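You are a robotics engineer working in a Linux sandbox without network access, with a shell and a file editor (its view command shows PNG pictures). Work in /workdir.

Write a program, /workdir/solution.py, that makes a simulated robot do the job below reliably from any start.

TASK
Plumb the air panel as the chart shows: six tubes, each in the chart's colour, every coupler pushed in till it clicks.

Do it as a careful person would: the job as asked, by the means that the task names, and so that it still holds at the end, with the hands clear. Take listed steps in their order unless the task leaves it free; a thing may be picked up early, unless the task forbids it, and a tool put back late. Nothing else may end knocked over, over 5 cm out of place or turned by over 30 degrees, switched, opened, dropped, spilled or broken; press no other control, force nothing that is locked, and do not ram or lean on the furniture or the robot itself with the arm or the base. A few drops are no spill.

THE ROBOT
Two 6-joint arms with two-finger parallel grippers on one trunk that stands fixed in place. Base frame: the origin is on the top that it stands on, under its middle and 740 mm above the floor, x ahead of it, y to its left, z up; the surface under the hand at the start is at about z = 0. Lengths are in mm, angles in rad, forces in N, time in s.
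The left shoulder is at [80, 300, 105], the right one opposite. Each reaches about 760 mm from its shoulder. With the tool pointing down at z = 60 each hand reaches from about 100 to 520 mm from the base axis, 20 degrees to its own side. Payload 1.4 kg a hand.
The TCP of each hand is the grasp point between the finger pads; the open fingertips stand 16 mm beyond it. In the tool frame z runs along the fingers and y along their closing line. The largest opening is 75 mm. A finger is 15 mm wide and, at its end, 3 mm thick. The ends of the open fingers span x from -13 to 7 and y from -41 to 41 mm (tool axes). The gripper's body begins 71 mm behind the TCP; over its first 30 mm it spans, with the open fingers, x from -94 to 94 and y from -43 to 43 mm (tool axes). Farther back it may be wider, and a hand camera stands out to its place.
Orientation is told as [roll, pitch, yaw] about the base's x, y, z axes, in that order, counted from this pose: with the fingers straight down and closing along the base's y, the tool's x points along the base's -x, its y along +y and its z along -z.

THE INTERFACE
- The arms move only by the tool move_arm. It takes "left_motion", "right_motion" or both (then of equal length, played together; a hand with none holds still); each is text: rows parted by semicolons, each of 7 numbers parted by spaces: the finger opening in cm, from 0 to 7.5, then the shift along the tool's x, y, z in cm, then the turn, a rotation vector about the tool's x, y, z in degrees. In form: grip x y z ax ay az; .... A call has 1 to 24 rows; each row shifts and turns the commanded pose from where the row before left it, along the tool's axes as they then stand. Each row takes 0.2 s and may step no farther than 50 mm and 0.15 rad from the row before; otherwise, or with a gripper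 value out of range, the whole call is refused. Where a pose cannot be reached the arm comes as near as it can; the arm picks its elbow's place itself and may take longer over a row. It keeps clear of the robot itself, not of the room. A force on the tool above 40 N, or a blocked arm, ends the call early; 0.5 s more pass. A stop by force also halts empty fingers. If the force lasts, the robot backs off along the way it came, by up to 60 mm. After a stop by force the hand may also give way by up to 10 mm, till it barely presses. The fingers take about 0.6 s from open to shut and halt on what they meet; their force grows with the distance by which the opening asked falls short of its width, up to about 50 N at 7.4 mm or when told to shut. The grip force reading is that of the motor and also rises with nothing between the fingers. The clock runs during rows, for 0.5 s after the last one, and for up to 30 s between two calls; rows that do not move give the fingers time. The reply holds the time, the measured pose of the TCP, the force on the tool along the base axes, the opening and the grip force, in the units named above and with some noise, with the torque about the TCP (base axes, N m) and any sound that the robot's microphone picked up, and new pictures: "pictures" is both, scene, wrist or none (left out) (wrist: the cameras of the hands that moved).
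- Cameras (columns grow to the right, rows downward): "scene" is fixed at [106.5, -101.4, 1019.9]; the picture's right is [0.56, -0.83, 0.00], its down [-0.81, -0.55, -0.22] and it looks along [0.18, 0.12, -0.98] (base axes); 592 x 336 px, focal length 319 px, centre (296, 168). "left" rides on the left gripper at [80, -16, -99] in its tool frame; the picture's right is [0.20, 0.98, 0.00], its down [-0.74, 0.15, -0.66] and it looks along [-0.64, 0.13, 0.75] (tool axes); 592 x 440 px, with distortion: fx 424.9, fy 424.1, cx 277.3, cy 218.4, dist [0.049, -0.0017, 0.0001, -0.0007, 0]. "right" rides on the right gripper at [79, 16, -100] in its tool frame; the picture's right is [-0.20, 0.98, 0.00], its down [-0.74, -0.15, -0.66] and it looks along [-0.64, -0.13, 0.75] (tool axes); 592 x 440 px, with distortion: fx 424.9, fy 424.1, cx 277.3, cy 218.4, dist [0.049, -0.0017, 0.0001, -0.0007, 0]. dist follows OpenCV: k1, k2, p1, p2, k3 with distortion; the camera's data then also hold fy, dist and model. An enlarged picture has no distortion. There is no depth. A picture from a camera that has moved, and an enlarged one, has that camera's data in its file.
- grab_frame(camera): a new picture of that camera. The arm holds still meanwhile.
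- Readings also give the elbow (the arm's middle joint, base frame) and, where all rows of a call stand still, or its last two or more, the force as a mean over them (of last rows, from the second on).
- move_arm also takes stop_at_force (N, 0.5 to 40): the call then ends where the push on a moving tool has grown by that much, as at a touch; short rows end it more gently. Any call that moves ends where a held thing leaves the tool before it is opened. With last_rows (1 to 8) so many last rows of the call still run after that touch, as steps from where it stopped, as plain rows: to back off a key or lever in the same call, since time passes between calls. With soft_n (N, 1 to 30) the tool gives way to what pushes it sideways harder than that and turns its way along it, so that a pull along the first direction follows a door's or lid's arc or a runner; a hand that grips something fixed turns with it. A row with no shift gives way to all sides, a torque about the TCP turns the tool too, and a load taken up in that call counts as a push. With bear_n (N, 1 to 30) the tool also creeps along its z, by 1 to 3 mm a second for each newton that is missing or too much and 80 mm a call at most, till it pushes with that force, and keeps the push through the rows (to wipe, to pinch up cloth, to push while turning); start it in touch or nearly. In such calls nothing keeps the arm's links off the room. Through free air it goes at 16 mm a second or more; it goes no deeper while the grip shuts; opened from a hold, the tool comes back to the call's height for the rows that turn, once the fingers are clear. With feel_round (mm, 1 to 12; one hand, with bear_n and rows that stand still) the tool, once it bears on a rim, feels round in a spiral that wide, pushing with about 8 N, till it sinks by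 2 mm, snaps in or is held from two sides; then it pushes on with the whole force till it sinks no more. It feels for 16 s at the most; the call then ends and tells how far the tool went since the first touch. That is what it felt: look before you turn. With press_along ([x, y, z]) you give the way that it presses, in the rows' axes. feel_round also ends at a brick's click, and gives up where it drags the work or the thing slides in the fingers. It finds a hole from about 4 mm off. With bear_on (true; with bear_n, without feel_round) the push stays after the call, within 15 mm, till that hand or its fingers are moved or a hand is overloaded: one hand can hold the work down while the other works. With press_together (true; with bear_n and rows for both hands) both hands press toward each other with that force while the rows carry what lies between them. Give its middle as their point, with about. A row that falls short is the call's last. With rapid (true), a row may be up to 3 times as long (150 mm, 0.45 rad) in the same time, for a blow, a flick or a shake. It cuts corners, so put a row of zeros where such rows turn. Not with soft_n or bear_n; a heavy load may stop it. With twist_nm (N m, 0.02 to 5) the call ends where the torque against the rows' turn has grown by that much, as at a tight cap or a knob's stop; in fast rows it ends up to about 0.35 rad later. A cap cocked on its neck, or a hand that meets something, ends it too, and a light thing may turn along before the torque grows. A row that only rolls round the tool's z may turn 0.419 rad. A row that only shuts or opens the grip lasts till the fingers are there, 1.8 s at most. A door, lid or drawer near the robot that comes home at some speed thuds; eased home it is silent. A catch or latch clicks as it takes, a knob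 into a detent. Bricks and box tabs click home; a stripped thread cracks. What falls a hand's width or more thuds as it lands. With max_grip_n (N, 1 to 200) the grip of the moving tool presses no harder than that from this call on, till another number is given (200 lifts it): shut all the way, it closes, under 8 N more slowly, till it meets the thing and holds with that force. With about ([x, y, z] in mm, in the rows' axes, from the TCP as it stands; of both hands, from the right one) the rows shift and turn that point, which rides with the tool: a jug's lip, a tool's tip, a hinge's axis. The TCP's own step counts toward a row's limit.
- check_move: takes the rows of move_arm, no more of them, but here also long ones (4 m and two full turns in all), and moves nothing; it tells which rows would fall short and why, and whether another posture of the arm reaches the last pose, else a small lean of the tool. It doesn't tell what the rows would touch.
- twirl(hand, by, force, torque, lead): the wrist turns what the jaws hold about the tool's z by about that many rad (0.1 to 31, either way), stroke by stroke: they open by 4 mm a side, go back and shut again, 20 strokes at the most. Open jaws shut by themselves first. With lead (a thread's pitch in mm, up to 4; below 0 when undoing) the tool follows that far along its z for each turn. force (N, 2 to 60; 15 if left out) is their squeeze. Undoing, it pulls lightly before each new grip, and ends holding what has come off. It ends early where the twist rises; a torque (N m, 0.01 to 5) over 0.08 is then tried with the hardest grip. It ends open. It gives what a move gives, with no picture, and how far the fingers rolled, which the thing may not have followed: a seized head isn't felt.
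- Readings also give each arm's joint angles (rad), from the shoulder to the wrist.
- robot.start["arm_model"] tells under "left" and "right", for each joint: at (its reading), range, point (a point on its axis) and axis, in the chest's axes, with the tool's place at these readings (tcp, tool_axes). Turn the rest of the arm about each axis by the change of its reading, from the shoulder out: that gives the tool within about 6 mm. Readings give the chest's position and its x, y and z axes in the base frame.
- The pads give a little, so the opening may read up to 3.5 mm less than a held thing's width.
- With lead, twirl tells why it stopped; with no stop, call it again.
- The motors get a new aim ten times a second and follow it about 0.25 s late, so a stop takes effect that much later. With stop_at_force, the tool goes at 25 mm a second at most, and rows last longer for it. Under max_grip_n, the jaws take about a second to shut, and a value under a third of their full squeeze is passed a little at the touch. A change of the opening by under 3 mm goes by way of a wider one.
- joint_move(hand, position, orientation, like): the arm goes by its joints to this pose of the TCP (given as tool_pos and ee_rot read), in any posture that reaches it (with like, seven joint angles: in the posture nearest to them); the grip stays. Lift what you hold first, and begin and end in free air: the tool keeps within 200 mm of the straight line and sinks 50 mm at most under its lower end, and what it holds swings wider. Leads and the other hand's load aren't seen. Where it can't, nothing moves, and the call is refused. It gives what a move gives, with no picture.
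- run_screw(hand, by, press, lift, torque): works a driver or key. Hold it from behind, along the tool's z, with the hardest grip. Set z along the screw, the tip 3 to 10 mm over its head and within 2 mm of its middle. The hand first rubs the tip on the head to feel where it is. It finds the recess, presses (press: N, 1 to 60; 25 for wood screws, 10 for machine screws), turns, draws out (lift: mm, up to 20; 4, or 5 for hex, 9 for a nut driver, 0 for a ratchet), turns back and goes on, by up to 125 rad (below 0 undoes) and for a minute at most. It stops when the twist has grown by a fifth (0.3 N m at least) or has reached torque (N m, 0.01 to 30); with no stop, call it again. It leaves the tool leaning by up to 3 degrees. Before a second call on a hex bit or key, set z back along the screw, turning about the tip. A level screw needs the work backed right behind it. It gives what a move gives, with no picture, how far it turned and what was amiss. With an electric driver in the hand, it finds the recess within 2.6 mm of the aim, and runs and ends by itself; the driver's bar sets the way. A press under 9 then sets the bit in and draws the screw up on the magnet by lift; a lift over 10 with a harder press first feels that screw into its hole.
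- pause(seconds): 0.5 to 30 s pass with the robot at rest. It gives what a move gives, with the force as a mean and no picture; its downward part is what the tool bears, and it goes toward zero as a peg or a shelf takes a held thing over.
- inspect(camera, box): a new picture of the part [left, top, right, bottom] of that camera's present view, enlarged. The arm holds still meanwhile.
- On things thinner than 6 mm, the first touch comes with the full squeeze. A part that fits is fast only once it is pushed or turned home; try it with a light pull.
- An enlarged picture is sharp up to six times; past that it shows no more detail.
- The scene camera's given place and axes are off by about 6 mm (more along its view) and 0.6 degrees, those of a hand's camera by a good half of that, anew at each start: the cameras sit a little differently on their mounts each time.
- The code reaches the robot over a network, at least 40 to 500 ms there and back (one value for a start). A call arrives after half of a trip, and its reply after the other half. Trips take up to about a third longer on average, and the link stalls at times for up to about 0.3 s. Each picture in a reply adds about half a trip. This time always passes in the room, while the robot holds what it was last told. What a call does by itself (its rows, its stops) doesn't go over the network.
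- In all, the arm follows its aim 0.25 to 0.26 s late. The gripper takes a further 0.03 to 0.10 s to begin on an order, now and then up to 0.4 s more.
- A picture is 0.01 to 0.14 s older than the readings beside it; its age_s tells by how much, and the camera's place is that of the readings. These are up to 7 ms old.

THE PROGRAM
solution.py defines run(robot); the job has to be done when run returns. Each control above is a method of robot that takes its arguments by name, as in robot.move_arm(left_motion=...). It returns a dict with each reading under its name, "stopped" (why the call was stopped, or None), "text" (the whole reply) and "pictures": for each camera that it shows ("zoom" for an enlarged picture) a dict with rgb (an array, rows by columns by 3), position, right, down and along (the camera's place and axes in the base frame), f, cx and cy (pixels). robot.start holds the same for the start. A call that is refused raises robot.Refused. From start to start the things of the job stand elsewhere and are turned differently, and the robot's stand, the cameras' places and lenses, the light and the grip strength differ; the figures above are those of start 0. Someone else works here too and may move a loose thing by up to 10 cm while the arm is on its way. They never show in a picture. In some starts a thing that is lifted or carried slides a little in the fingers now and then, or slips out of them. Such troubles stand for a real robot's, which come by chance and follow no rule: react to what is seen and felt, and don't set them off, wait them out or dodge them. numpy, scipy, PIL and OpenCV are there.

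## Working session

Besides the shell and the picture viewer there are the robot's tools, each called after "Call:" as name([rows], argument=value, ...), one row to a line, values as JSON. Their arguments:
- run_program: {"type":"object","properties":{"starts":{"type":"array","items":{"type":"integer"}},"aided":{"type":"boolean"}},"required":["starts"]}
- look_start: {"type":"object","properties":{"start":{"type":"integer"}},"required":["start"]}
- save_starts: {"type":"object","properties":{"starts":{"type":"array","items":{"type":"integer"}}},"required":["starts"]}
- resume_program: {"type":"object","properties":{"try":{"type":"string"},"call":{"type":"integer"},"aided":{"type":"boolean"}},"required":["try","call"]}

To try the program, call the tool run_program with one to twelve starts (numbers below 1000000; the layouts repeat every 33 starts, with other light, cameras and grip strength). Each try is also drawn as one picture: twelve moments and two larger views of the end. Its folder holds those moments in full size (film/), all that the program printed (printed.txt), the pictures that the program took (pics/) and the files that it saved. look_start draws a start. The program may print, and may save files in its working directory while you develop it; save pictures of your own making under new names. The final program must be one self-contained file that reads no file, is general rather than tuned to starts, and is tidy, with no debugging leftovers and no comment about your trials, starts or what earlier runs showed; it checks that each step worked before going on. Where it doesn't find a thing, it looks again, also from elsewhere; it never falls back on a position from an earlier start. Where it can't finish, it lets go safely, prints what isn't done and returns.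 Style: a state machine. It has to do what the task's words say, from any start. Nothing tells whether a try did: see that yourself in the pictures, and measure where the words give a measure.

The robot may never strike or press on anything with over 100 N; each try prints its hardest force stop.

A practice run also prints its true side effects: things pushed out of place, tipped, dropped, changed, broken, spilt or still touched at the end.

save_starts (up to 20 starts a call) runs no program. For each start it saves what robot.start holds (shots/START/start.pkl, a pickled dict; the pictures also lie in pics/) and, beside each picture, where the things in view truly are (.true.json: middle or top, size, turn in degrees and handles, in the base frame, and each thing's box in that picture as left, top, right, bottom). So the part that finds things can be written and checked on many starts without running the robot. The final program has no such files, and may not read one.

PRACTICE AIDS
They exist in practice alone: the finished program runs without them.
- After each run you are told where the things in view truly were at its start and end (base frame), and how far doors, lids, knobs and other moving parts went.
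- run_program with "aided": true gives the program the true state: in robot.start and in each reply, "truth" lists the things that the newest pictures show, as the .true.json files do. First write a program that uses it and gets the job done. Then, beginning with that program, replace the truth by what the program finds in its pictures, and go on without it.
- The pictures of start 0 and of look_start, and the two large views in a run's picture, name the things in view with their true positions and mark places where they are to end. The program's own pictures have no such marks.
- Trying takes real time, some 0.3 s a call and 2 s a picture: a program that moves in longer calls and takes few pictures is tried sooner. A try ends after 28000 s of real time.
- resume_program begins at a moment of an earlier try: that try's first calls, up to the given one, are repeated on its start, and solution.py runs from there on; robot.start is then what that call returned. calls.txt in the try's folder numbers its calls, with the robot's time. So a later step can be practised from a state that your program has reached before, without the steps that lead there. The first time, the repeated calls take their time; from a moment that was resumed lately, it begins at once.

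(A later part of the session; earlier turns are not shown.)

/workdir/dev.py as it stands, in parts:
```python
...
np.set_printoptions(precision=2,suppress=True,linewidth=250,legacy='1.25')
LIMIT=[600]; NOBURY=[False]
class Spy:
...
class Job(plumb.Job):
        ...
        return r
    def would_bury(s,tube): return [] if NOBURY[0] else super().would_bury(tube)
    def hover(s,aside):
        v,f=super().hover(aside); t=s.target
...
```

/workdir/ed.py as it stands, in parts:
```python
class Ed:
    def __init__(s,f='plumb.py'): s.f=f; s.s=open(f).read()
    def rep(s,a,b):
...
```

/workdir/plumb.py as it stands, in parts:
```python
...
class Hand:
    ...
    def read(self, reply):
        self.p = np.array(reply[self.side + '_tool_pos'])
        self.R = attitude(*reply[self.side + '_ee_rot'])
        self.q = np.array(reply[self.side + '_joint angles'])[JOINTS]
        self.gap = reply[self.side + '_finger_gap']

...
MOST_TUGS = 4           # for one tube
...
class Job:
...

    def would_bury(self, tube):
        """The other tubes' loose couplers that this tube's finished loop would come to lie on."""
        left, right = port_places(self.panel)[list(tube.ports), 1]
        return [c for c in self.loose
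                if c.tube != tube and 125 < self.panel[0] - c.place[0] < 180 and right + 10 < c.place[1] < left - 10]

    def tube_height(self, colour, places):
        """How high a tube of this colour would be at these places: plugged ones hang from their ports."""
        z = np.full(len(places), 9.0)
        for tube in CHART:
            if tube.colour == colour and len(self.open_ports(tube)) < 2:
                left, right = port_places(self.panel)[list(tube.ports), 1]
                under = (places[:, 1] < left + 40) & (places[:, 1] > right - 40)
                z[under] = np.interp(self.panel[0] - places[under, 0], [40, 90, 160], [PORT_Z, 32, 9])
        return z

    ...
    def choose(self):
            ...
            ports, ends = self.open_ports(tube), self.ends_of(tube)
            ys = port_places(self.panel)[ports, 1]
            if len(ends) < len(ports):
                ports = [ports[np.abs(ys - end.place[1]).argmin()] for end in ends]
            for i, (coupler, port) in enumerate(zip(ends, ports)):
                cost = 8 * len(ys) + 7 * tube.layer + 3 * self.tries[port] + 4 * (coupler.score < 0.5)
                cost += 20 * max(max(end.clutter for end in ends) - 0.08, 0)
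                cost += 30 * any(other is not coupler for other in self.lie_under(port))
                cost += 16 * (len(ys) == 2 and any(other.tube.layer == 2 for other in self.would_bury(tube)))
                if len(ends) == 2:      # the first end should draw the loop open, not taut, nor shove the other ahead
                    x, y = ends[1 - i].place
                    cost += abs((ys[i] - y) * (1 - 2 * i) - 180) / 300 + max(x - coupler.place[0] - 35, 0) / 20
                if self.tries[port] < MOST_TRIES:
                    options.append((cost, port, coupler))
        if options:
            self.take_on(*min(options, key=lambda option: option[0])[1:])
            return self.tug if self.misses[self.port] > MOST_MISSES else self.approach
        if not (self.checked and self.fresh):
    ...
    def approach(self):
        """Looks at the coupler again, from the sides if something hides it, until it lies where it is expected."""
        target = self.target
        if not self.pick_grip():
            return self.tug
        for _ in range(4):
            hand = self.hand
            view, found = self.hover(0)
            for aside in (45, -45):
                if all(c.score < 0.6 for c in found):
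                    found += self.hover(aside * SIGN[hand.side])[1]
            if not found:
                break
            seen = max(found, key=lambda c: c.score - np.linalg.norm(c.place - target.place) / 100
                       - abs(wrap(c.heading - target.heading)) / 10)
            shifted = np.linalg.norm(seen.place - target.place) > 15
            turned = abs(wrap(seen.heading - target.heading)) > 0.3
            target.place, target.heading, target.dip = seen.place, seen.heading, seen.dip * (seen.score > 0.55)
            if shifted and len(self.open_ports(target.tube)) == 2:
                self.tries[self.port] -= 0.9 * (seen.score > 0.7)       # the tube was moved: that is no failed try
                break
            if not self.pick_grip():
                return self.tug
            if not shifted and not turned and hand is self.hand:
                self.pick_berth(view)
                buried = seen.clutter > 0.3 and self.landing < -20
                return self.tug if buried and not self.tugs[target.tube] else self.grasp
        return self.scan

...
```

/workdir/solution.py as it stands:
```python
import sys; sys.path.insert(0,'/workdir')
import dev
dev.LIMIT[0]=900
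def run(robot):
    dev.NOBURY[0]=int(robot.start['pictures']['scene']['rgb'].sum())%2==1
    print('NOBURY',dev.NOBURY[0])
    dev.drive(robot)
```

```bash
cd /workdir && python3 brief.py 061_start590 061_start591 061_start624 061_start657 061_start723 061_start528 061_start561 061_start656 061_start558 061_start690 | sed 's/>> call[^)]*)//g' | cut -c1-170 | grep -v "survey stock"
```

```text
===== 061_start590
[85 t=166] OUT H272,269/67(0.82,0.0) H272,270/71(0.91,0.0) G(-14,7,0) z0.5 g13.1 s-0.5 P14:18,0,1 h-30 snap OK
[145 t=276] check_ports
[147 t=280] finish
[148 t=283] report
===== 061_start591
[86 t=158] OUT H282,214/66(0.82,0.0) H280,217/70(0.8,0.0) G(-14,0,0) z1. g13.7 s0.5 P14:16,2,0 h-33 P19:18,2,0 h19 snap OK
[112 t=202] SIDE A H418,234/31(0.92,0.1) H419,234/31(0.9,0.02)(-0.6,-0.4) G(-14,-14,0) z1.2 g13.3 s-9.0 P14:12,2,4 h-24 P19:17,2,5 h-22 snap OK
[148 t=265] check_ports
[150 t=269] finish
[151 t=272] report
===== 061_start624
[88 t=173] OUT H282,216/66(0.85,0.0) H282,217/69(0.81,0.0) G(-7,7,0) z2.1 g13.0 s2.0 P14:15,2,0 h-12 snap OK
[112 t=217] SIDE A H419,232/27(0.93,0.12) H419,233/27(-0.47,-0.4) G(-42,0,0) z9.7 g0.0
[120 t=227] let_go
[121 t=230] scan stock
[124 t=236] SIDE A H419,245/38(-0.6,-0.4) G(-7,-14,0) z3.6 g14.1 s5.5 P14:3,3,-7 h-11 P14:3,3,-3 h-6 P14:12,1,6 h-20 snap OK
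[166 t=316] check_ports
[168 t=320] finish
[169 t=323] report
===== 061_start657
[78 t=147] P H298,146/15(0.94,0.0) G(0,-7,0) z1.9 g13.9 s0.0 P14:18,4,-1 h-4 snap OK
[92 t=170] OUT H281,216/67(0.81,0.0) H279,217/69(0.81,0.0) G(-14,0,0) z2.6 g13.1 s5.0 P14:0,2,-7 h2 P14:9,2,-2 h-38 snap OK
[120 t=220] SIDE A H418,230/29(0.94,0.12) H418,231/29(-0.6,-0.4) G(-7,-7,0) z-0.1 g13.3 s5.0 P14:4,1,-8 h-4 P14:15,2,2 h-19 snap OK
[160 t=292] check_ports
[162 t=296] finish
[163 t=300] report
===== 061_start723
[7 t=12] END A H375,-159/10(0.9,0.01) G z-0.5 g13.0 s-0.5 P14:15,0,1 h-14 snap OK
[16 t=35] 2A H367,-94/38 H366,-93/39 G z0.2 g13.0 s0.0 P14:15,0,1 h-2 snap OK
[27 t=55] SIDE B H380,78/7 G z-1.1 g13.0 s0.0 P14:17,3,0 h-8 snap OK
[38 t=75] 1B H390,14/-21 H391,14/-21 G z0.1 g13.0 s0.0 P14:19,5,0 h-3 snap OK
[49 t=94] 2B H380,-221/9(0.9,0.09) G(-7,-21,0) z1.6 g13.0 s0.5 P14:13,0,1 h-4 snap OK
[62 t=117] END B H395,-281/-34 H395,-282/-36 G z-0.6 g13.0 s0.0 P14:14,0,1 h-9 snap OK
[73 t=137] P H300,150/16(0.96,0.0) G(0,-7,0) z1.1 g13.0 s0.5 P14:21,3,0 h-12 snap OK
[86 t=159] OUT H284,216/66(0.8,0.0) H282,218/69(0.82,0.0) G(-7,7,0) z1.3 g13.0 s0.5 P14:16,2,0 h29 P19:17,3,0 h32 P19, -0.14:19,3,1 h-13 snap OK
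[113 t=205] SIDE A H419,234/27 H419,234/27(-0.47,-0.4) G(-42,0,0) z9.4 g0.0
[121 t=214] let_go
[122 t=217] scan stock
[125 t=224] SIDE A H419,246/35(-0.6,-0.4) G(-14,-21,0) z3.6 g13.7 s-4.0 P14:5,2,2 h-1 P14:4,3,-3 h0 P14:10,2,1 h-34 P19:13,3,2 h-40 P19, -0.14:14,3,3 h-10 P19, 0.12:16,3,
[147 t=262] X H319,-310/-6(0.9,0.0) G z1. g13.0 s0.5 P14:15,0,0 h-14 snap OK
[157 t=282] IN H320,-363/-69(0.95,0.0) H319,-366/-73(0.95,0.0) G z0.9 g13.0 s0.0 P14:17,0,0 h-4 snap OK
[168 t=304] check_ports
[170 t=308] finish
[171 t=311] report
===== 061_start528
[52 t=118] 1A H314,93/-3
[54 t=120] scan stock
[57 t=131] SIDE A H298,188/0 G z-1.4 g13.0 s-1.0 P14:18,0,2 h-21 snap OK
[67 t=156] 1A H311,77/-46(0.89,0.18) H308,75/-48(0.88,0.18) G(0,14,0) z1.9 g13.5 s0.5 P14:15,0,0 h6 snap OK
[101 t=232] X H305,-188/20(0.61,0.19)dip-5 H305,-193/9(0.77,0.21)dip-5 G(-7,-14,0) z2.7 g12.7 s-1.0 P14:-1,-1,-3 h-1 P14:5,0,5 h3 P14:3,-1,-8 h14 P14:-1,3,-2 h4 P14:-1,-5
[135 t=300] lay_down
[137 t=304] let_go
[138 t=307] scan stock
[152 t=343] END B H352,-224/-47(1.03,0.18) H352,-224/-46(0.94,0.23) G(-7,-14,0) z7.1 g0.0
[161 t=355] let_go
[162 t=358] scan stock
[176 t=394] IN H422,-221/-6(0.66,0.07)
[178 t=396] scan stock
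[204 t=453] check_ports
[206 t=458] finish
[207 t=461] report
===== 061_start561
[7 t=13] END A H345,-103/4 G z-0.5 g13.0 s-1.5 P14:17,0,1 h-20 snap OK
[17 t=38] 2A H346,-38/51 H345,-36/52 G z0.3 g13.0 s0.0 P14:15,-1,0 h0 snap OK
[29 t=60] SIDE B H391,117/-9 G z1.1 g13.0 s-0.5 P14:15,0,1 h-7 snap OK
[39 t=80] 1B H389,49/-20 G z0.2 g13.0 s0.0 P14:16,0,1 h1 snap OK
[50 t=100] 1A H314,91/-3(0.8,0.04)
[52 t=101] scan stock
[55 t=111] SIDE A H297,188/1 G z-1. g13.0 s0.0 P14:17,0,1 h-25 snap OK
[64 t=132] 1A H307,72/-70(0.7,0.23)dip-5 H307,72/-53(0.75,0.13) H308,71/-52(0.89,0.16) G(0,21,0) z2.4 g13.7 s0.0 P14:17,0,0 h2 snap OK
[79 t=157] P H348,309/-17(0.93,0.0) G z-0.2 g13.0 s-0.5 P14:16,0,0 h-14 snap OK
[90 t=178] OUT H362,320/59 H362,321/65(0.91,0.0) G z-0.9 g13.0 s-0.5 P14:17,0,2 h0 snap OK
[102 t=202] X H305,-192/10(0.79,0.21)dip-5 G(-7,-14,0) z3.6 g12.6 s-0.5 P14:0,0,-2 h-1 P14:5,0,4 h0 P14:2,-1,-8 h16 P14:4,0,-3 h-9 P14:8,-1,0 h-9 snap OK
[131 t=254] 2B H371,-201/-65(0.79,0.07)dip11
[133 t=256] scan stock
[139 t=269] 2B H371,-206/-65(0.88,0.26)dip4 G(21,21,0) z3.2 g13.0 s-3.5 P14:17,-1,4 h-11 P19:19,-1,3 h-2 P19, -0.14:22,-1,5 h0 snap OK
[154 t=299] END B H357,-220/-37(0.95,0.22) H358,-221/-35(0.95,0.21) G(-7,-21,0) z2.4 g13.0 s0.0 P14:16,0,1 h-9 snap OK
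[167 t=320] IN H406,-232/-34(0.84,0.0) H405,-231/-35 G(-28,7,0) z3.1 g13.0 s0.5 P14:13,0,1 h-4 snap OK
[182 t=344] check_ports
[184 t=348] finish
[185 t=350] report
===== 061_start656
[7 t=13] END A H365,-86/-7 G z-1.6 g13.0 s-0.5 P14:18,0,2 h-21 snap OK
[16 t=36] 2A H375,-24/37 H375,-24/38 G z0. g13.0 s0.5 P14:17,-1,0 h-3 snap OK
[27 t=57] SIDE B H371,107/-28 G z0.4 g13.0 s0.0 P14:15,1,1 h-1 snap OK
[37 t=78] 1B H345,49/-47 H345,49/-48 G z-0.8 g13.0 s0.0 P14:16,2,0 h3 snap OK
[48 t=99] 1A H361,171/-26 G(-21,7,0) z0.6 g13.0 s0.0 P14:15,2,0 h-10 snap OK
[61 t=120] SIDE A H405,228/21 H407,229/23 G z-0.9 g13.0 s-1.0 P14:16,1,1 h-4 snap OK
[72 t=142] 2B H325,-183/-1 G(-7,-14,-7) z0.3 g13.0 s1.0 P14:16,-1,0 h-1 snap OK
[84 t=163] END B H328,-244/-57 H329,-244/-57 G z0.6 g13.0 s0.0 P14:16,0,1 h-10 snap OK
[96 t=187] P H315,144/27(0.77,0.1)
[99 t=190] scan stock
[104 t=202] X H373,-339/16(0.94,0.0) G z-0.6 g13.0 s0.0 P14:16,-1,0 h2 snap OK
[114 t=223] IN H370,-335/-52 H371,-334/-57(0.95,0.0) G z-1.1 g13.0 s0.0 P14:16,1,2 h-14 snap OK
[126 t=247] OUT H320,165/8(0.74,0.38)
[131 t=251] tug
[144 t=278] let_go TUG [241. 107.] 32 z0 0.07 (-0.2, 0) l gap 4.0 to [233. 34. 27.]
[145 t=281] scan stock
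[148 t=290] P H294,105/52(0.45,0.42) G(-35,14,-23) z4. g3.6
[154 t=299] let_go
[155 t=302] scan stock
[158 t=311] OUT H312,160/18(0.78,0.03) G(7,-7,5) z1.4 g13.0 s-0.5 P14:13,0,1 h-1 P19:15,0,1 h-10 P19, -0.14:18,0,2 h-2 snap OK
[172 t=336] P H305,127/-52(0.76,0.01) H307,124/-50(0.78,0.05)dip-5 G(14,7,0) z0. g13.0 s0.0 P14:-2,3,-4 h-5 P14:3,3,4 h-3 P14:1,3,-8 h10 P14:-4,10,-4 h0 P14:6,1,-1 h-5 sn
[206 t=396] check_ports
[208 t=400] finish
[209 t=402] report
===== 061_start558
[95 t=181] P H331,134/10(0.52,0.38) H331,132/19(0.47,0.31)dip6~ H309,107/-12(0.44,0.29)~
[101 t=188] scan stock
[114 t=216] IN H318,-364/-70 H318,-367/-74(0.96,0.0) G z0.2 g13.0 s0.0 P14:18,1,0 h-6 snap OK
[125 t=238] OUT H330,135/9(0.66,0.3) G(-35,35,-35) z3.4 g4.3
[132 t=249] let_go
[133 t=252] scan stock
[138 t=263] OUT H335,130/4(0.83,0.19) G(0,7,0) z0.1 g13.0 s-0.5 P14:17,1,0 h-1 snap OK
[165 t=312] check_ports
[167 t=316] finish
[168 t=319] report
===== 061_start690
[95 t=172] P H306,103/-16(0.39,0.32) H321,115/27(0.64,0.15)~
[99 t=176] scan stock
[122 t=223] OUT H330,133/9(0.59,0.31) H330,133/10(0.68,0.38)dip5~ G(14,7,14) z2.9 g19.8
[131 t=238] let_go
[132 t=242] scan stock
[135 t=248] OUT H325,137/7(0.68,0.33)
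[139 t=250] tug
[152 t=274] let_go TUG [225. 129.] 3 z0 0.1 (-0.2, 0) l gap 4.1 to [155. 94. 22.]
[153 t=277] scan stock
[167 t=303] OUT H294,167/66(0.93,0.0) H288,168/69(0.74,0.02) G z2.1 g12.8 s0.5 P14:16,1,0 h32 P19:16,2,0 h36 P19, -0.14:17,1,0 h-12 snap OK
[180 t=328] check_ports
[182 t=331] finish
[183 t=334] report
```

```bash
cd /workdir && python3 - <<'EOF'
import re
s=open('plumb.py').read()
def rep(a,b):
    global s
    assert s.count(a)==1,(s.count(a),a); s=s.replace(a,b)
i=s.index("    def would_bury"); j=s.index("    def tube_height")
s=s[:i]+s[j:]
rep("""                cost += 16 * (len(ys) == 2 and any(other.tube.layer == 2 for other in self.would_bury(tube)))
""","")
rep("""                buried = seen.clutter > 0.3 and self.landing < -20
                return self.tug if buried and not self.tugs[target.tube] else self.grasp
""","""                buried = seen.clutter * abs(self.landing) > 4.5     # the fingers would have to plough through to it
                return self.tug if buried and self.tugs[target.tube] < MOST_TUGS / 2 else self.grasp
""")
open('plumb.py','w').write(s)
d=open('dev.py').read()
d=d.replace("    def would_bury(s,tube): return [] if NOBURY[0] else super().would_bury(tube)\n","").replace("; NOBURY=[False]","")
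open('dev.py','w').write(d)
EOF
awk 'length>120' plumb.py; cp wrap.py solution.py; cat solution.py; python3 -c "import dev"; cp plumb.py plumb_v14.py; diff plumb_v12.py plumb.py
```

```text
import sys; sys.path.insert(0,'/workdir')
import dev
dev.LIMIT[0]=1300
def run(robot): dev.drive(robot)
752c752
<         self.failed = [[] for _ in PORTS]      # for each port, the berths from which its coupler could not be reached
---
>         self.failed = [[] for _ in PORTS]      # for each port, the berths from which its coupler was missed
1007c1007
<         target, opens, goes down and shuts. Tells whether nothing held the hand up."""
---
>         target, opens, goes down and shuts. After a miss it tries another height."""
1010c1010
<         over = 16 * UP
---
>         over = (16, 21)[len(self.failed[self.port]) % 2] * UP
1014c1014
<             return False
---
>             return
1018d1017
<         return self.hand.pose()[0][2] < p[2] + 5
1079c1078,1080
<             self.go(Stop(p + 3 * UP, R, opening=45, wait=1), Stop(at_height(p, z), upright, 15),
---
>             reach = at_height(p - hand.chain.point[0], 0)
>             outward = unit(reach) * max(240 - np.linalg.norm(reach), 0)     # close to its shoulder the arm cannot rise
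>             self.go(Stop(p + outward / 6 + 3 * UP, R, opening=45, wait=1), Stop(at_height(p + outward, z), upright, 15),
1233c1234,1235
<                 return self.grasp
---
>                 buried = seen.clutter * abs(self.landing) > 4.5     # the fingers would have to plough through to it
>                 return self.tug if buried and self.tugs[target.tube] < MOST_TUGS / 2 else self.grasp
1239c1241
<         reached = self.close_in()
---
>         self.close_in()
1242,1243c1244
<             if not reached:
<                 self.failed[self.port].append(self.berth)
---
>             self.failed[self.port].append(self.berth)
```

Call:
run_program(starts=[722,755,788,821,854,756,789,822,855,888,921,954])

```text
start 722: the program ran to its end; ended at 316 s after 168 calls; force stops 0; side effects: none; picture: runs/062_start722/film.png
truly, at the start (base frame, mm): black air tube middle [188.0, 189.0, 5.0]; black coupler middle [277.0, 267.0, 8.0], turned -62.0 degrees; black coupler middle [297.0, 172.0, 7.0], turned -78.0 degrees; blue air tube middle [291.0, 252.0, 4.0]; blue coupler middle [398.0, 230.0, 7.0], turned -119.0 degrees; blue coupler middle [366.0, 174.0, 7.0], turned -117.0 degrees; yellow air tube middle [262.0, 112.0, 4.0]; yellow coupler middle [377.0, 109.0, 7.0], turned -119.0 degrees; yellow coupler middle [345.0, 54.0, 7.0], turned -119.0 degrees; blue air tube middle [266.0, -42.0, 4.0]; blue coupler middle [374.0, -24.0, 7.0], turned -97.0 degrees; blue coupler middle [366.0, -87.0, 7.0], turned -97.0 degrees; yellow air tube middle [221.0, -210.0, 4.0]; yellow coupler middle [326.0, -182.0, 7.0], turned -92.0 degrees; yellow coupler middle [324.0, -246.0, 7.0], turned -92.0 degrees; black air tube middle [282.0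, -398.0, 4.0]
truly, at the end (base frame, mm): black air tube middle [345.0, 194.0, 24.0]; black coupler middle [435.0, 300.0, 40.0], turned -90.0 degrees; black coupler middle [435.0, 90.0, 40.0], turned -90.0 degrees; blue air tube middle [338.0, 136.0, 24.0]; blue coupler middle [435.0, 220.0, 40.0], turned -90.0 degrees; blue coupler middle [435.0, 50.0, 40.0], turned -90.0 degrees; yellow air tube middle [339.0, 79.0, 21.0]; yellow coupler middle [435.0, 170.0, 40.0], turned -90.0 degrees; yellow coupler middle [435.0, 10.0, 40.0], turned -90.0 degrees; blue air tube middle [338.0, -110.0, 21.0]; blue coupler middle [435.0, -30.0, 40.0], turned -90.0 degrees; blue coupler middle [435.0, -190.0, 40.0], turned -90.0 degrees; yellow air tube middle [339.0, -155.0, 23.0]; yellow coupler middle [435.0, -70.0, 40.0], turned -90.0 degrees; yellow coupler middle [435.0, -240.0, 40.0], turned -90.0 degrees; black air tube middle [344.0, -214.0, 26.0]
RESULT plugged 12 tries [2.  1.  1.  1.1 1.  1.  1.  1.  1.  1.  1.  1. ] calls 168 t 315.8 cpu 29

start 755: the program ran to its end; ended at 309 s after 172 calls; force stops 0; side effects: none; picture: runs/062_start755/film.png
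truly, at the start (base frame, mm): black air tube middle [188.0, 189.0, 5.0]; black coupler middle [277.0, 267.0, 8.0], turned -62.0 degrees; black coupler middle [297.0, 172.0, 7.0], turned -78.0 degrees; blue air tube middle [291.0, 252.0, 4.0]; blue coupler middle [398.0, 230.0, 7.0], turned -119.0 degrees; blue coupler middle [366.0, 174.0, 7.0], turned -117.0 degrees; yellow air tube middle [262.0, 112.0, 4.0]; yellow coupler middle [377.0, 109.0, 7.0], turned -119.0 degrees; yellow coupler middle [345.0, 54.0, 7.0], turned -119.0 degrees; blue air tube middle [266.0, -42.0, 4.0]; blue coupler middle [374.0, -24.0, 7.0], turned -97.0 degrees; blue coupler middle [366.0, -87.0, 7.0], turned -97.0 degrees; yellow air tube middle [221.0, -210.0, 4.0]; yellow coupler middle [326.0, -182.0, 7.0], turned -92.0 degrees; yellow coupler middle [324.0, -246.0, 7.0], turned -92.0 degrees; black air tube middle [282.0, -398.0, 4.0]
truly, at the end (base frame, mm): black air tube middle [344.0, 194.0, 23.0]; black coupler middle [435.0, 300.0, 40.0], turned -90.0 degrees; black coupler middle [433.0, 90.0, 40.0], turned -90.0 degrees; blue air tube middle [338.0, 136.0, 24.0]; blue coupler middle [435.0, 220.0, 40.0], turned -90.0 degrees; blue coupler middle [435.0, 50.0, 40.0], turned -90.0 degrees; yellow air tube middle [340.0, 79.0, 21.0]; yellow coupler middle [435.0, 170.0, 40.0], turned -90.0 degrees; yellow coupler middle [435.0, 10.0, 40.0], turned -90.0 degrees; blue air tube middle [338.0, -110.0, 21.0]; blue coupler middle [435.0, -30.0, 40.0], turned -90.0 degrees; blue coupler middle [435.0, -190.0, 40.0], turned -90.0 degrees; yellow air tube middle [339.0, -154.0, 24.0]; yellow coupler middle [435.0, -70.0, 40.0], turned -90.0 degrees; yellow coupler middle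 [435.0, -240.0, 40.0], turned -90.0 degrees; black air tube middle [344.0, -214.0, 27.0]
RESULT plugged 12 tries [2.  1.  1.  1.1 1.  1.  1.  1.  1.  1.  1.  1. ] calls 172 t 309.4 cpu 30

start 788: the program ran to its end; ended at 425 s after 243 calls; force stops 0; side effects: none; picture: runs/062_start788/film.png
truly, at the start (base frame, mm): black air tube middle [188.0, 189.0, 5.0]; black coupler middle [277.0, 267.0, 8.0], turned -62.0 degrees; black coupler middle [297.0, 172.0, 7.0], turned -78.0 degrees; blue air tube middle [291.0, 252.0, 4.0]; blue coupler middle [398.0, 230.0, 7.0], turned -119.0 degrees; blue coupler middle [366.0, 174.0, 7.0], turned -117.0 degrees; yellow air tube middle [262.0, 112.0, 4.0]; yellow coupler middle [377.0, 109.0, 7.0], turned -119.0 degrees; yellow coupler middle [345.0, 54.0, 7.0], turned -119.0 degrees; blue air tube middle [266.0, -42.0, 4.0]; blue coupler middle [374.0, -24.0, 7.0], turned -97.0 degrees; blue coupler middle [366.0, -87.0, 7.0], turned -97.0 degrees; yellow air tube middle [221.0, -210.0, 4.0]; yellow coupler middle [326.0, -182.0, 7.0], turned -92.0 degrees; yellow coupler middle [324.0, -246.0, 7.0], turned -92.0 degrees; black air tube middle [282.0, -398.0, 4.0]
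truly, at the end (base frame, mm): black air tube middle [344.0, 195.0, 25.0]; black coupler middle [435.0, 300.0, 40.0], turned -90.0 degrees; black coupler middle [435.0, 90.0, 40.0], turned -90.0 degrees; blue air tube middle [338.0, 127.0, 32.0]; blue coupler middle [434.0, 219.0, 40.0], turned -88.0 degrees; blue coupler middle [435.0, 50.0, 40.0], turned -90.0 degrees; yellow air tube middle [340.0, 79.0, 21.0]; yellow coupler middle [435.0, 170.0, 40.0], turned -90.0 degrees; yellow coupler middle [435.0, 10.0, 40.0], turned -90.0 degrees; blue air tube middle [338.0, -110.0, 21.0]; blue coupler middle [435.0, -30.0, 40.0], turned -90.0 degrees; blue coupler middle [435.0, -190.0, 40.0], turned -90.0 degrees; yellow air tube middle [339.0, -154.0, 23.0]; yellow coupler middle [435.0, -70.0, 40.0], turned -90.0 degrees; yellow coupler middle [435.0, -240.0, 40.0], turned -90.0 degrees; black air tube middle [344.0, -214.0, 27.0]
RESULT plugged 12 tries [3. 1. 1. 4. 1. 1. 1. 1. 1. 1. 1. 1.] calls 243 t 425.3 cpu 55

start 821: the program ran to its end; ended at 479 s after 252 calls; force stops 0; side effects: none; picture: runs/062_start821/film.png
truly, at the start (base frame, mm): black air tube middle [188.0, 189.0, 5.0]; black coupler middle [277.0, 267.0, 8.0], turned -62.0 degrees; black coupler middle [297.0, 172.0, 7.0], turned -78.0 degrees; blue air tube middle [291.0, 252.0, 4.0]; blue coupler middle [398.0, 230.0, 7.0], turned -119.0 degrees; blue coupler middle [366.0, 174.0, 7.0], turned -117.0 degrees; yellow air tube middle [262.0, 112.0, 4.0]; yellow coupler middle [377.0, 109.0, 7.0], turned -119.0 degrees; yellow coupler middle [345.0, 54.0, 7.0], turned -119.0 degrees; blue air tube middle [266.0, -42.0, 4.0]; blue coupler middle [374.0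, -24.0, 7.0], turned -97.0 degrees; blue coupler middle [366.0, -87.0, 7.0], turned -97.0 degrees; yellow air tube middle [221.0, -210.0, 4.0]; yellow coupler middle [326.0, -182.0, 7.0], turned -92.0 degrees; yellow coupler middle [324.0, -246.0, 7.0], turned -92.0 degrees; black air tube middle [282.0, -398.0, 4.0]
truly, at the end (base frame, mm): black air tube middle [344.0, 195.0, 27.0]; black coupler middle [435.0, 300.0, 40.0], turned -90.0 degrees; black coupler middle [435.0, 90.0, 40.0], turned -90.0 degrees; blue air tube middle [339.0, 136.0, 23.0]; blue coupler middle [435.0, 220.0, 40.0], turned -90.0 degrees; blue coupler middle [435.0, 50.0, 40.0], turned -90.0 degrees; yellow air tube middle [339.0, 80.0, 21.0]; yellow coupler middle [435.0, 170.0, 40.0], turned -90.0 degrees; yellow coupler middle [435.0, 10.0, 40.0], turned -91.0 degrees; blue air tube middle [338.0, -110.0, 21.0]; blue coupler middle [435.0, -30.0, 40.0], turned -90.0 degrees; blue coupler middle [435.0, -190.0, 40.0], turned -90.0 degrees; yellow air tube middle [339.0, -155.0, 23.0]; yellow coupler middle [435.0, -70.0, 40.0], turned -90.0 degrees; yellow coupler middle [435.0, -240.0, 40.0], turned -90.0 degrees; black air tube middle [344.0, -215.0, 27.0]
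RESULT plugged 12 tries [5.  1.  1.  3.2 1.  1.  1.  1.  1.  1.  1.  1. ] calls 252 t 478.9 cpu 64

start 854: the program ran to its end; ended at 404 s after 207 calls; force stops 0; side effects: none; picture: runs/062_start854/film.png
truly, at the start (base frame, mm): black air tube middle [188.0, 189.0, 5.0]; black coupler middle [277.0, 267.0, 8.0], turned -62.0 degrees; black coupler middle [297.0, 172.0, 7.0], turned -78.0 degrees; blue air tube middle [291.0, 252.0, 4.0]; blue coupler middle [398.0, 230.0, 7.0], turned -119.0 degrees; blue coupler middle [366.0, 174.0, 7.0], turned -117.0 degrees; yellow air tube middle [262.0, 112.0, 4.0]; yellow coupler middle [377.0, 109.0, 7.0], turned -119.0 degrees; yellow coupler middle [345.0, 54.0, 7.0], turned -119.0 degrees; blue air tube middle [266.0, -42.0, 4.0]; blue coupler middle [374.0, -24.0, 7.0], turned -97.0 degrees; blue coupler middle [366.0, -87.0, 7.0], turned -97.0 degrees; yellow air tube middle [221.0, -210.0, 4.0]; yellow coupler middle [326.0, -182.0, 7.0], turned -92.0 degrees; yellow coupler middle [324.0, -246.0, 7.0], turned -92.0 degrees; black air tube middle [282.0, -398.0, 4.0]
truly, at the end (base frame, mm): black air tube middle [344.0, 193.0, 23.0]; black coupler middle [434.0, 300.0, 40.0], turned -89.0 degrees; black coupler middle [434.0, 90.0, 39.0], turned -90.0 degrees; blue air tube middle [338.0, 135.0, 24.0]; blue coupler middle [435.0, 220.0, 40.0], turned -89.0 degrees; blue coupler middle [435.0, 50.0, 40.0], turned -90.0 degrees; yellow air tube middle [339.0, 80.0, 20.0]; yellow coupler middle [435.0, 170.0, 40.0], turned -90.0 degrees; yellow coupler middle [435.0, 10.0, 40.0], turned -90.0 degrees; blue air tube middle [338.0, -110.0, 22.0]; blue coupler middle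 [435.0, -30.0, 40.0], turned -90.0 degrees; blue coupler middle [435.0, -190.0, 40.0], turned -90.0 degrees; yellow air tube middle [339.0, -155.0, 24.0]; yellow coupler middle [435.0, -70.0, 40.0], turned -90.0 degrees; yellow coupler middle [435.0, -240.0, 40.0], turned -90.0 degrees; black air tube middle [344.0, -214.0, 27.0]
RESULT plugged 12 tries [2.  1.  1.  2.1 1.  1.  1.  1.  1.  1.  1.  1. ] calls 207 t 404.3 cpu 37

start 756: the program ran to its end; ended at 391 s after 219 calls; force stops 0; side effects: none; picture: runs/062_start756/film.png
truly, at the start (base frame, mm): black air tube middle [190.0, 147.0, 5.0]; black coupler middle [299.0, 138.0, 7.0], turned -77.0 degrees; blue air tube middle [287.0, 205.0, 4.0]; blue coupler middle [396.0, 208.0, 7.0], turned -105.0 degrees; blue coupler middle [379.0, 146.0, 7.0], turned -105.0 degrees; yellow air tube middle [276.0, 24.0, 4.0]; yellow coupler middle [378.0, 64.0, 7.0], turned -85.0 degrees; yellow coupler middle [383.0, 1.0, 7.0], turned -85.0 degrees; blue air tube middle [257.0, -159.0, 4.0]; blue coupler middle [355.0, -111.0, 7.0], turned -81.0 degrees; blue coupler middle [365.0, -174.0, 7.0], turned -81.0 degrees; yellow air tube middle [271.0, -272.0, 4.0]; yellow coupler middle [370.0, -235.0, 7.0], turned -82.0 degrees; yellow coupler middle [379.0, -299.0, 7.0], turned -82.0 degrees; black air tube middle [196.0, -338.0, 4.0]; black coupler middle [303.0, -321.0, 7.0], turned -98.0 degrees
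truly, at the end (base frame, mm): black air tube middle [345.0, 146.0, 21.0]; black coupler middle [434.0, 250.0, 39.0], turned -90.0 degrees; blue air tube middle [339.0, 79.0, 23.0]; blue coupler middle [435.0, 170.0, 40.0], turned -90.0 degrees; yellow air tube middle [348.0, 37.0, 35.0]; yellow coupler middle [435.0, 120.0, 40.0], turned -89.0 degrees; blue air tube middle [338.0, -159.0, 21.0]; blue coupler middle [435.0, -80.0, 40.0], turned -90.0 degrees; blue coupler middle [435.0, -240.0, 40.0], turned -91.0 degrees; yellow air tube middle [339.0, -200.0, 23.0]; yellow coupler middle [435.0, -120.0, 40.0], turned -90.0 degrees; yellow coupler middle [435.0, -290.0, 40.0], turned -90.0 degrees; black air tube middle [344.0, -265.0, 27.0]; black coupler middle [435.0, -160.0, 40.0], turned -90.0 degrees; black coupler middle [435.0, -370.0, 40.0], turned -90.0 degrees; cable tie carton middle [380.0, 520.0, 33.0], turned -94.0 degrees
RESULT plugged 12 tries [3. 1. 1. 3. 1. 1. 1. 1. 1. 1. 1. 1.] calls 219 t 390.7 cpu 51

start 789: the program ran to its end; ended at 433 s after 225 calls; force stops 0; side effects: none; picture: runs/062_start789/film.png
truly, at the start (base frame, mm): black air tube middle [190.0, 147.0, 5.0]; black coupler middle [285.0, 202.0, 8.0], turned -78.0 degrees; black coupler middle [299.0, 138.0, 7.0], turned -77.0 degrees; blue air tube middle [287.0, 205.0, 4.0]; blue coupler middle [396.0, 208.0, 7.0], turned -105.0 degrees; blue coupler middle [379.0, 146.0, 7.0], turned -105.0 degrees; yellow air tube middle [276.0, 24.0, 4.0]; yellow coupler middle [378.0, 64.0, 7.0], turned -85.0 degrees; yellow coupler middle [383.0, 1.0, 7.0], turned -85.0 degrees; blue air tube middle [257.0, -159.0, 4.0]; blue coupler middle [355.0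, -111.0, 7.0], turned -81.0 degrees; blue coupler middle [365.0, -174.0, 7.0], turned -81.0 degrees; yellow air tube middle [271.0, -272.0, 4.0]; yellow coupler middle [370.0, -235.0, 7.0], turned -82.0 degrees; yellow coupler middle [379.0, -299.0, 7.0], turned -82.0 degrees; black air tube middle [196.0, -338.0, 4.0]
truly, at the end (base frame, mm): black air tube middle [345.0, 146.0, 22.0]; black coupler middle [435.0, 250.0, 40.0], turned -91.0 degrees; black coupler middle [435.0, 40.0, 40.0], turned -90.0 degrees; blue air tube middle [338.0, 85.0, 25.0]; blue coupler middle [435.0, 170.0, 40.0], turned -90.0 degrees; blue coupler middle [435.0, 0.0, 40.0], turned -90.0 degrees; yellow air tube middle [338.0, 39.0, 22.0]; yellow coupler middle [435.0, 120.0, 40.0], turned -90.0 degrees; yellow coupler middle [435.0, -40.0, 40.0], turned -90.0 degrees; blue air tube middle [338.0, -159.0, 21.0]; blue coupler middle [435.0, -80.0, 40.0], turned -90.0 degrees; blue coupler middle [435.0, -240.0, 40.0], turned -91.0 degrees; yellow air tube middle [339.0, -201.0, 23.0]; yellow coupler middle [435.0, -120.0, 40.0], turned -89.0 degrees; yellow coupler middle [435.0, -290.0, 40.0], turned -90.0 degrees; black air tube middle [344.0, -265.0, 27.0]
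RESULT plugged 12 tries [2. 1. 1. 3. 1. 1. 1. 1. 1. 1. 1. 1.] calls 225 t 433.1 cpu 47

start 822: the program ran to its end; ended at 374 s after 189 calls; force stops 0; side effects: none; picture: runs/062_start822/film.png
truly, at the start (base frame, mm): black air tube middle [190.0, 147.0, 5.0]; black coupler middle [285.0, 202.0, 8.0], turned -78.0 degrees; black coupler middle [299.0, 138.0, 7.0], turned -77.0 degrees; blue air tube middle [287.0, 205.0, 4.0]; blue coupler middle [396.0, 208.0, 7.0], turned -105.0 degrees; blue coupler middle [379.0, 146.0, 7.0], turned -105.0 degrees; yellow air tube middle [276.0, 24.0, 4.0]; yellow coupler middle [378.0, 64.0, 7.0], turned -85.0 degrees; yellow coupler middle [383.0, 1.0, 7.0], turned -85.0 degrees; blue air tube middle [257.0, -159.0, 4.0]; blue coupler middle [355.0, -111.0, 7.0], turned -81.0 degrees; blue coupler middle [365.0, -174.0, 7.0], turned -81.0 degrees; yellow air tube middle [271.0, -272.0, 4.0]; yellow coupler middle [370.0, -235.0, 7.0], turned -82.0 degrees; yellow coupler middle [379.0, -299.0, 7.0], turned -82.0 degrees; black air tube middle [196.0, -338.0, 4.0]
truly, at the end (base frame, mm): black air tube middle [345.0, 145.0, 20.0]; black coupler middle [435.0, 250.0, 39.0], turned -90.0 degrees; black coupler middle [435.0, 40.0, 39.0], turned -91.0 degrees; blue air tube middle [338.0, 85.0, 24.0]; blue coupler middle [435.0, 170.0, 40.0], turned -90.0 degrees; blue coupler middle [435.0, 0.0, 40.0], turned -90.0 degrees; yellow air tube middle [338.0, 40.0, 22.0]; yellow coupler middle [435.0, 120.0, 40.0], turned -90.0 degrees; yellow coupler middle [435.0, -40.0, 40.0], turned -90.0 degrees; blue air tube middle [338.0, -159.0, 21.0]; blue coupler middle [435.0, -80.0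, 40.0], turned -90.0 degrees; blue coupler middle [435.0, -240.0, 40.0], turned -90.0 degrees; yellow air tube middle [339.0, -201.0, 23.0]; yellow coupler middle [435.0, -120.0, 40.0], turned -89.0 degrees; yellow coupler middle [435.0, -290.0, 40.0], turned -90.0 degrees; black air tube middle [344.0, -264.0, 27.0]
RESULT plugged 12 tries [2. 1. 1. 2. 1. 1. 1. 1. 1. 1. 1. 1.] calls 189 t 373.6 cpu 41

start 855: the program ran to its end; ended at 473 s after 235 calls; force stops 0; side effects: none; picture: runs/062_start855/film.png
truly, at the start (base frame, mm): black air tube middle [190.0, 147.0, 5.0]; black coupler middle [285.0, 202.0, 8.0], turned -78.0 degrees; black coupler middle [299.0, 138.0, 7.0], turned -77.0 degrees; blue air tube middle [287.0, 205.0, 4.0]; blue coupler middle [396.0, 208.0, 7.0], turned -105.0 degrees; blue coupler middle [379.0, 146.0, 7.0], turned -105.0 degrees; yellow air tube middle [276.0, 24.0, 4.0]; yellow coupler middle [378.0, 64.0, 7.0], turned -85.0 degrees; yellow coupler middle [383.0, 1.0, 7.0], turned -85.0 degrees; blue air tube middle [257.0, -159.0, 4.0]; blue coupler middle [355.0, -111.0, 7.0], turned -81.0 degrees; blue coupler middle [365.0, -174.0, 7.0], turned -81.0 degrees; yellow air tube middle [271.0, -272.0, 4.0]; yellow coupler middle [370.0, -235.0, 7.0], turned -82.0 degrees; yellow coupler middle [379.0, -299.0, 7.0], turned -82.0 degrees; black air tube middle [196.0, -338.0, 4.0]
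truly, at the end (base frame, mm): black air tube middle [344.0, 146.0, 26.0]; black coupler middle [435.0, 250.0, 40.0], turned -90.0 degrees; black coupler middle [435.0, 40.0, 39.0], turned -91.0 degrees; blue air tube middle [338.0, 85.0, 23.0]; blue coupler middle [435.0, 170.0, 40.0], turned -90.0 degrees; blue coupler middle [435.0, 0.0, 40.0], turned -90.0 degrees; yellow air tube middle [338.0, 40.0, 21.0]; yellow coupler middle [435.0, 120.0, 40.0], turned -90.0 degrees; yellow coupler middle [435.0, -40.0, 40.0], turned -90.0 degrees; blue air tube middle [338.0, -159.0, 21.0]; blue coupler middle [435.0, -80.0, 40.0], turned -89.0 degrees; blue coupler middle [435.0, -240.0, 40.0], turned -91.0 degrees; yellow air tube middle [339.0, -201.0, 23.0]; yellow coupler middle [435.0, -120.0, 40.0], turned -89.0 degrees; yellow coupler middle [435.0, -290.0, 40.0], turned -90.0 degrees; black air tube middle [344.0, -265.0, 27.0]
RESULT plugged 12 tries [2. 1. 1. 5. 1. 1. 1. 1. 1. 1. 1. 1.] calls 235 t 473.1 cpu 53

start 888: the program ran to its end; ended at 385 s after 194 calls; force stops 0; side effects: none; picture: runs/062_start888/film.png
truly, at the start (base frame, mm): black air tube middle [190.0, 147.0, 5.0]; black coupler middle [285.0, 202.0, 8.0], turned -78.0 degrees; black coupler middle [299.0, 138.0, 7.0], turned -77.0 degrees; blue air tube middle [287.0, 205.0, 4.0]; blue coupler middle [396.0, 208.0, 7.0], turned -105.0 degrees; blue coupler middle [379.0, 146.0, 7.0], turned -105.0 degrees; yellow air tube middle [276.0, 24.0, 4.0]; yellow coupler middle [378.0, 64.0, 7.0], turned -85.0 degrees; yellow coupler middle [383.0, 1.0, 7.0], turned -85.0 degrees; blue air tube middle [257.0, -159.0, 4.0]; blue coupler middle [355.0, -111.0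, 7.0], turned -81.0 degrees; blue coupler middle [365.0, -174.0, 7.0], turned -81.0 degrees; yellow air tube middle [271.0, -272.0, 4.0]; yellow coupler middle [370.0, -235.0, 7.0], turned -82.0 degrees; yellow coupler middle [379.0, -299.0, 7.0], turned -82.0 degrees; black air tube middle [196.0, -338.0, 4.0]
truly, at the end (base frame, mm): black air tube middle [344.0, 146.0, 22.0]; black coupler middle [434.0, 250.0, 40.0], turned -89.0 degrees; black coupler middle [435.0, 41.0, 40.0], turned -92.0 degrees; blue air tube middle [338.0, 82.0, 24.0]; blue coupler middle [435.0, 170.0, 40.0], turned -90.0 degrees; blue coupler middle [435.0, 0.0, 40.0], turned -90.0 degrees; yellow air tube middle [354.0, 32.0, 34.0]; yellow coupler middle [434.0, 120.0, 40.0], turned -89.0 degrees; yellow coupler middle [435.0, -40.0, 40.0], turned -90.0 degrees; blue air tube middle [338.0, -159.0, 21.0]; blue coupler middle [435.0, -80.0, 40.0], turned -90.0 degrees; blue coupler middle [435.0, -240.0, 40.0], turned -90.0 degrees; yellow air tube middle [339.0, -200.0, 23.0]; yellow coupler middle [435.0, -120.0, 40.0], turned -90.0 degrees; yellow coupler middle [435.0, -290.0, 40.0], turned -90.0 degrees; black air tube middle [344.0, -264.0, 27.0]
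RESULT plugged 12 tries [2. 1. 1. 2. 1. 1. 1. 1. 1. 1. 1. 1.] calls 194 t 385.1 cpu 37

start 921: the program ran to its end; ended at 331 s after 187 calls; force stops 0; side effects: none; picture: runs/062_start921/film.png
truly, at the start (base frame, mm): black air tube middle [190.0, 147.0, 5.0]; black coupler middle [285.0, 202.0, 8.0], turned -78.0 degrees; black coupler middle [299.0, 138.0, 7.0], turned -77.0 degrees; blue air tube middle [287.0, 205.0, 4.0]; blue coupler middle [396.0, 208.0, 7.0], turned -105.0 degrees; blue coupler middle [379.0, 146.0, 7.0], turned -105.0 degrees; yellow air tube middle [276.0, 24.0, 4.0]; yellow coupler middle [378.0, 64.0, 7.0], turned -85.0 degrees; yellow coupler middle [383.0, 1.0, 7.0], turned -85.0 degrees; blue air tube middle [257.0, -159.0, 4.0]; blue coupler middle [355.0, -111.0, 7.0], turned -81.0 degrees; blue coupler middle [365.0, -174.0, 7.0], turned -81.0 degrees; yellow air tube middle [271.0, -272.0, 4.0]; yellow coupler middle [370.0, -235.0, 7.0], turned -82.0 degrees; yellow coupler middle [379.0, -299.0, 7.0], turned -82.0 degrees; black air tube middle [196.0, -338.0, 4.0]
truly, at the end (base frame, mm): black air tube middle [345.0, 146.0, 21.0]; black coupler middle [435.0, 250.0, 40.0], turned -90.0 degrees; black coupler middle [435.0, 40.0, 39.0], turned -91.0 degrees; blue air tube middle [338.0, 85.0, 25.0]; blue coupler middle [435.0, 170.0, 40.0], turned -90.0 degrees; blue coupler middle [435.0, 0.0, 40.0], turned -90.0 degrees; yellow air tube middle [338.0, 40.0, 22.0]; yellow coupler middle [435.0, 120.0, 40.0], turned -90.0 degrees; yellow coupler middle [435.0, -40.0, 40.0], turned -90.0 degrees; blue air tube middle [338.0, -159.0, 21.0]; blue coupler middle [435.0, -80.0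, 40.0], turned -90.0 degrees; blue coupler middle [435.0, -240.0, 40.0], turned -91.0 degrees; yellow air tube middle [339.0, -200.0, 23.0]; yellow coupler middle [435.0, -120.0, 40.0], turned -90.0 degrees; yellow coupler middle [435.0, -290.0, 40.0], turned -90.0 degrees; black air tube middle [344.0, -264.0, 27.0]
RESULT plugged 12 tries [2. 1. 1. 2. 1. 1. 1. 1. 1. 1. 1. 1.] calls 187 t 330.9 cpu 38

start 954: the program ran to its end; ended at 396 s after 218 calls; force stops 0; side effects: none; picture: runs/062_start954/film.png
truly, at the start (base frame, mm): black air tube middle [190.0, 147.0, 5.0]; blue air tube middle [287.0, 205.0, 4.0]; blue coupler middle [396.0, 208.0, 7.0], turned -105.0 degrees; blue coupler middle [379.0, 146.0, 7.0], turned -105.0 degrees; yellow air tube middle [276.0, 24.0, 4.0]; yellow coupler middle [378.0, 64.0, 7.0], turned -85.0 degrees; yellow coupler middle [383.0, 1.0, 7.0], turned -85.0 degrees; blue air tube middle [257.0, -159.0, 4.0]; blue coupler middle [355.0, -111.0, 7.0], turned -81.0 degrees; blue coupler middle [365.0, -174.0, 7.0], turned -81.0 degrees; yellow air tube middle [271.0, -272.0, 4.0]; yellow coupler middle [370.0, -235.0, 7.0], turned -82.0 degrees; yellow coupler middle [379.0, -299.0, 7.0], turned -82.0 degrees; black air tube middle [196.0, -338.0, 4.0]; black coupler middle [303.0, -321.0, 7.0], turned -98.0 degrees; black coupler middle [295.0, -385.0, 7.0], turned -98.0 degrees
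truly, at the end (base frame, mm): black air tube middle [344.0, 144.0, 25.0]; black coupler middle [435.0, 250.0, 40.0], turned -90.0 degrees; blue air tube middle [338.0, 86.0, 24.0]; blue coupler middle [435.0, 170.0, 40.0], turned -90.0 degrees; yellow air tube middle [338.0, 39.0, 21.0]; yellow coupler middle [435.0, 120.0, 40.0], turned -89.0 degrees; blue air tube middle [338.0, -159.0, 21.0]; blue coupler middle [435.0, -240.0, 40.0], turned -91.0 degrees; yellow air tube middle [339.0, -201.0, 23.0]; yellow coupler middle [435.0, -120.0, 40.0], turned -89.0 degrees; yellow coupler middle [435.0, -290.0, 40.0], turned -90.0 degrees; black air tube middle [344.0, -265.0, 28.0]; black coupler middle [435.0, -160.0, 40.0], turned -90.0 degrees; black coupler middle [435.0, -370.0, 40.0], turned -90.0 degrees; cable tie carton middle [380.0, 520.0, 33.0], turned -94.0 degrees; thread tape carton middle [380.0, -640.0, 38.0], turned -85.0 degrees
RESULT plugged 12 tries [3. 1. 1. 3. 1. 1. 1. 1. 1. 1. 1. 1.] calls 218 t 395.7 cpu 43
```

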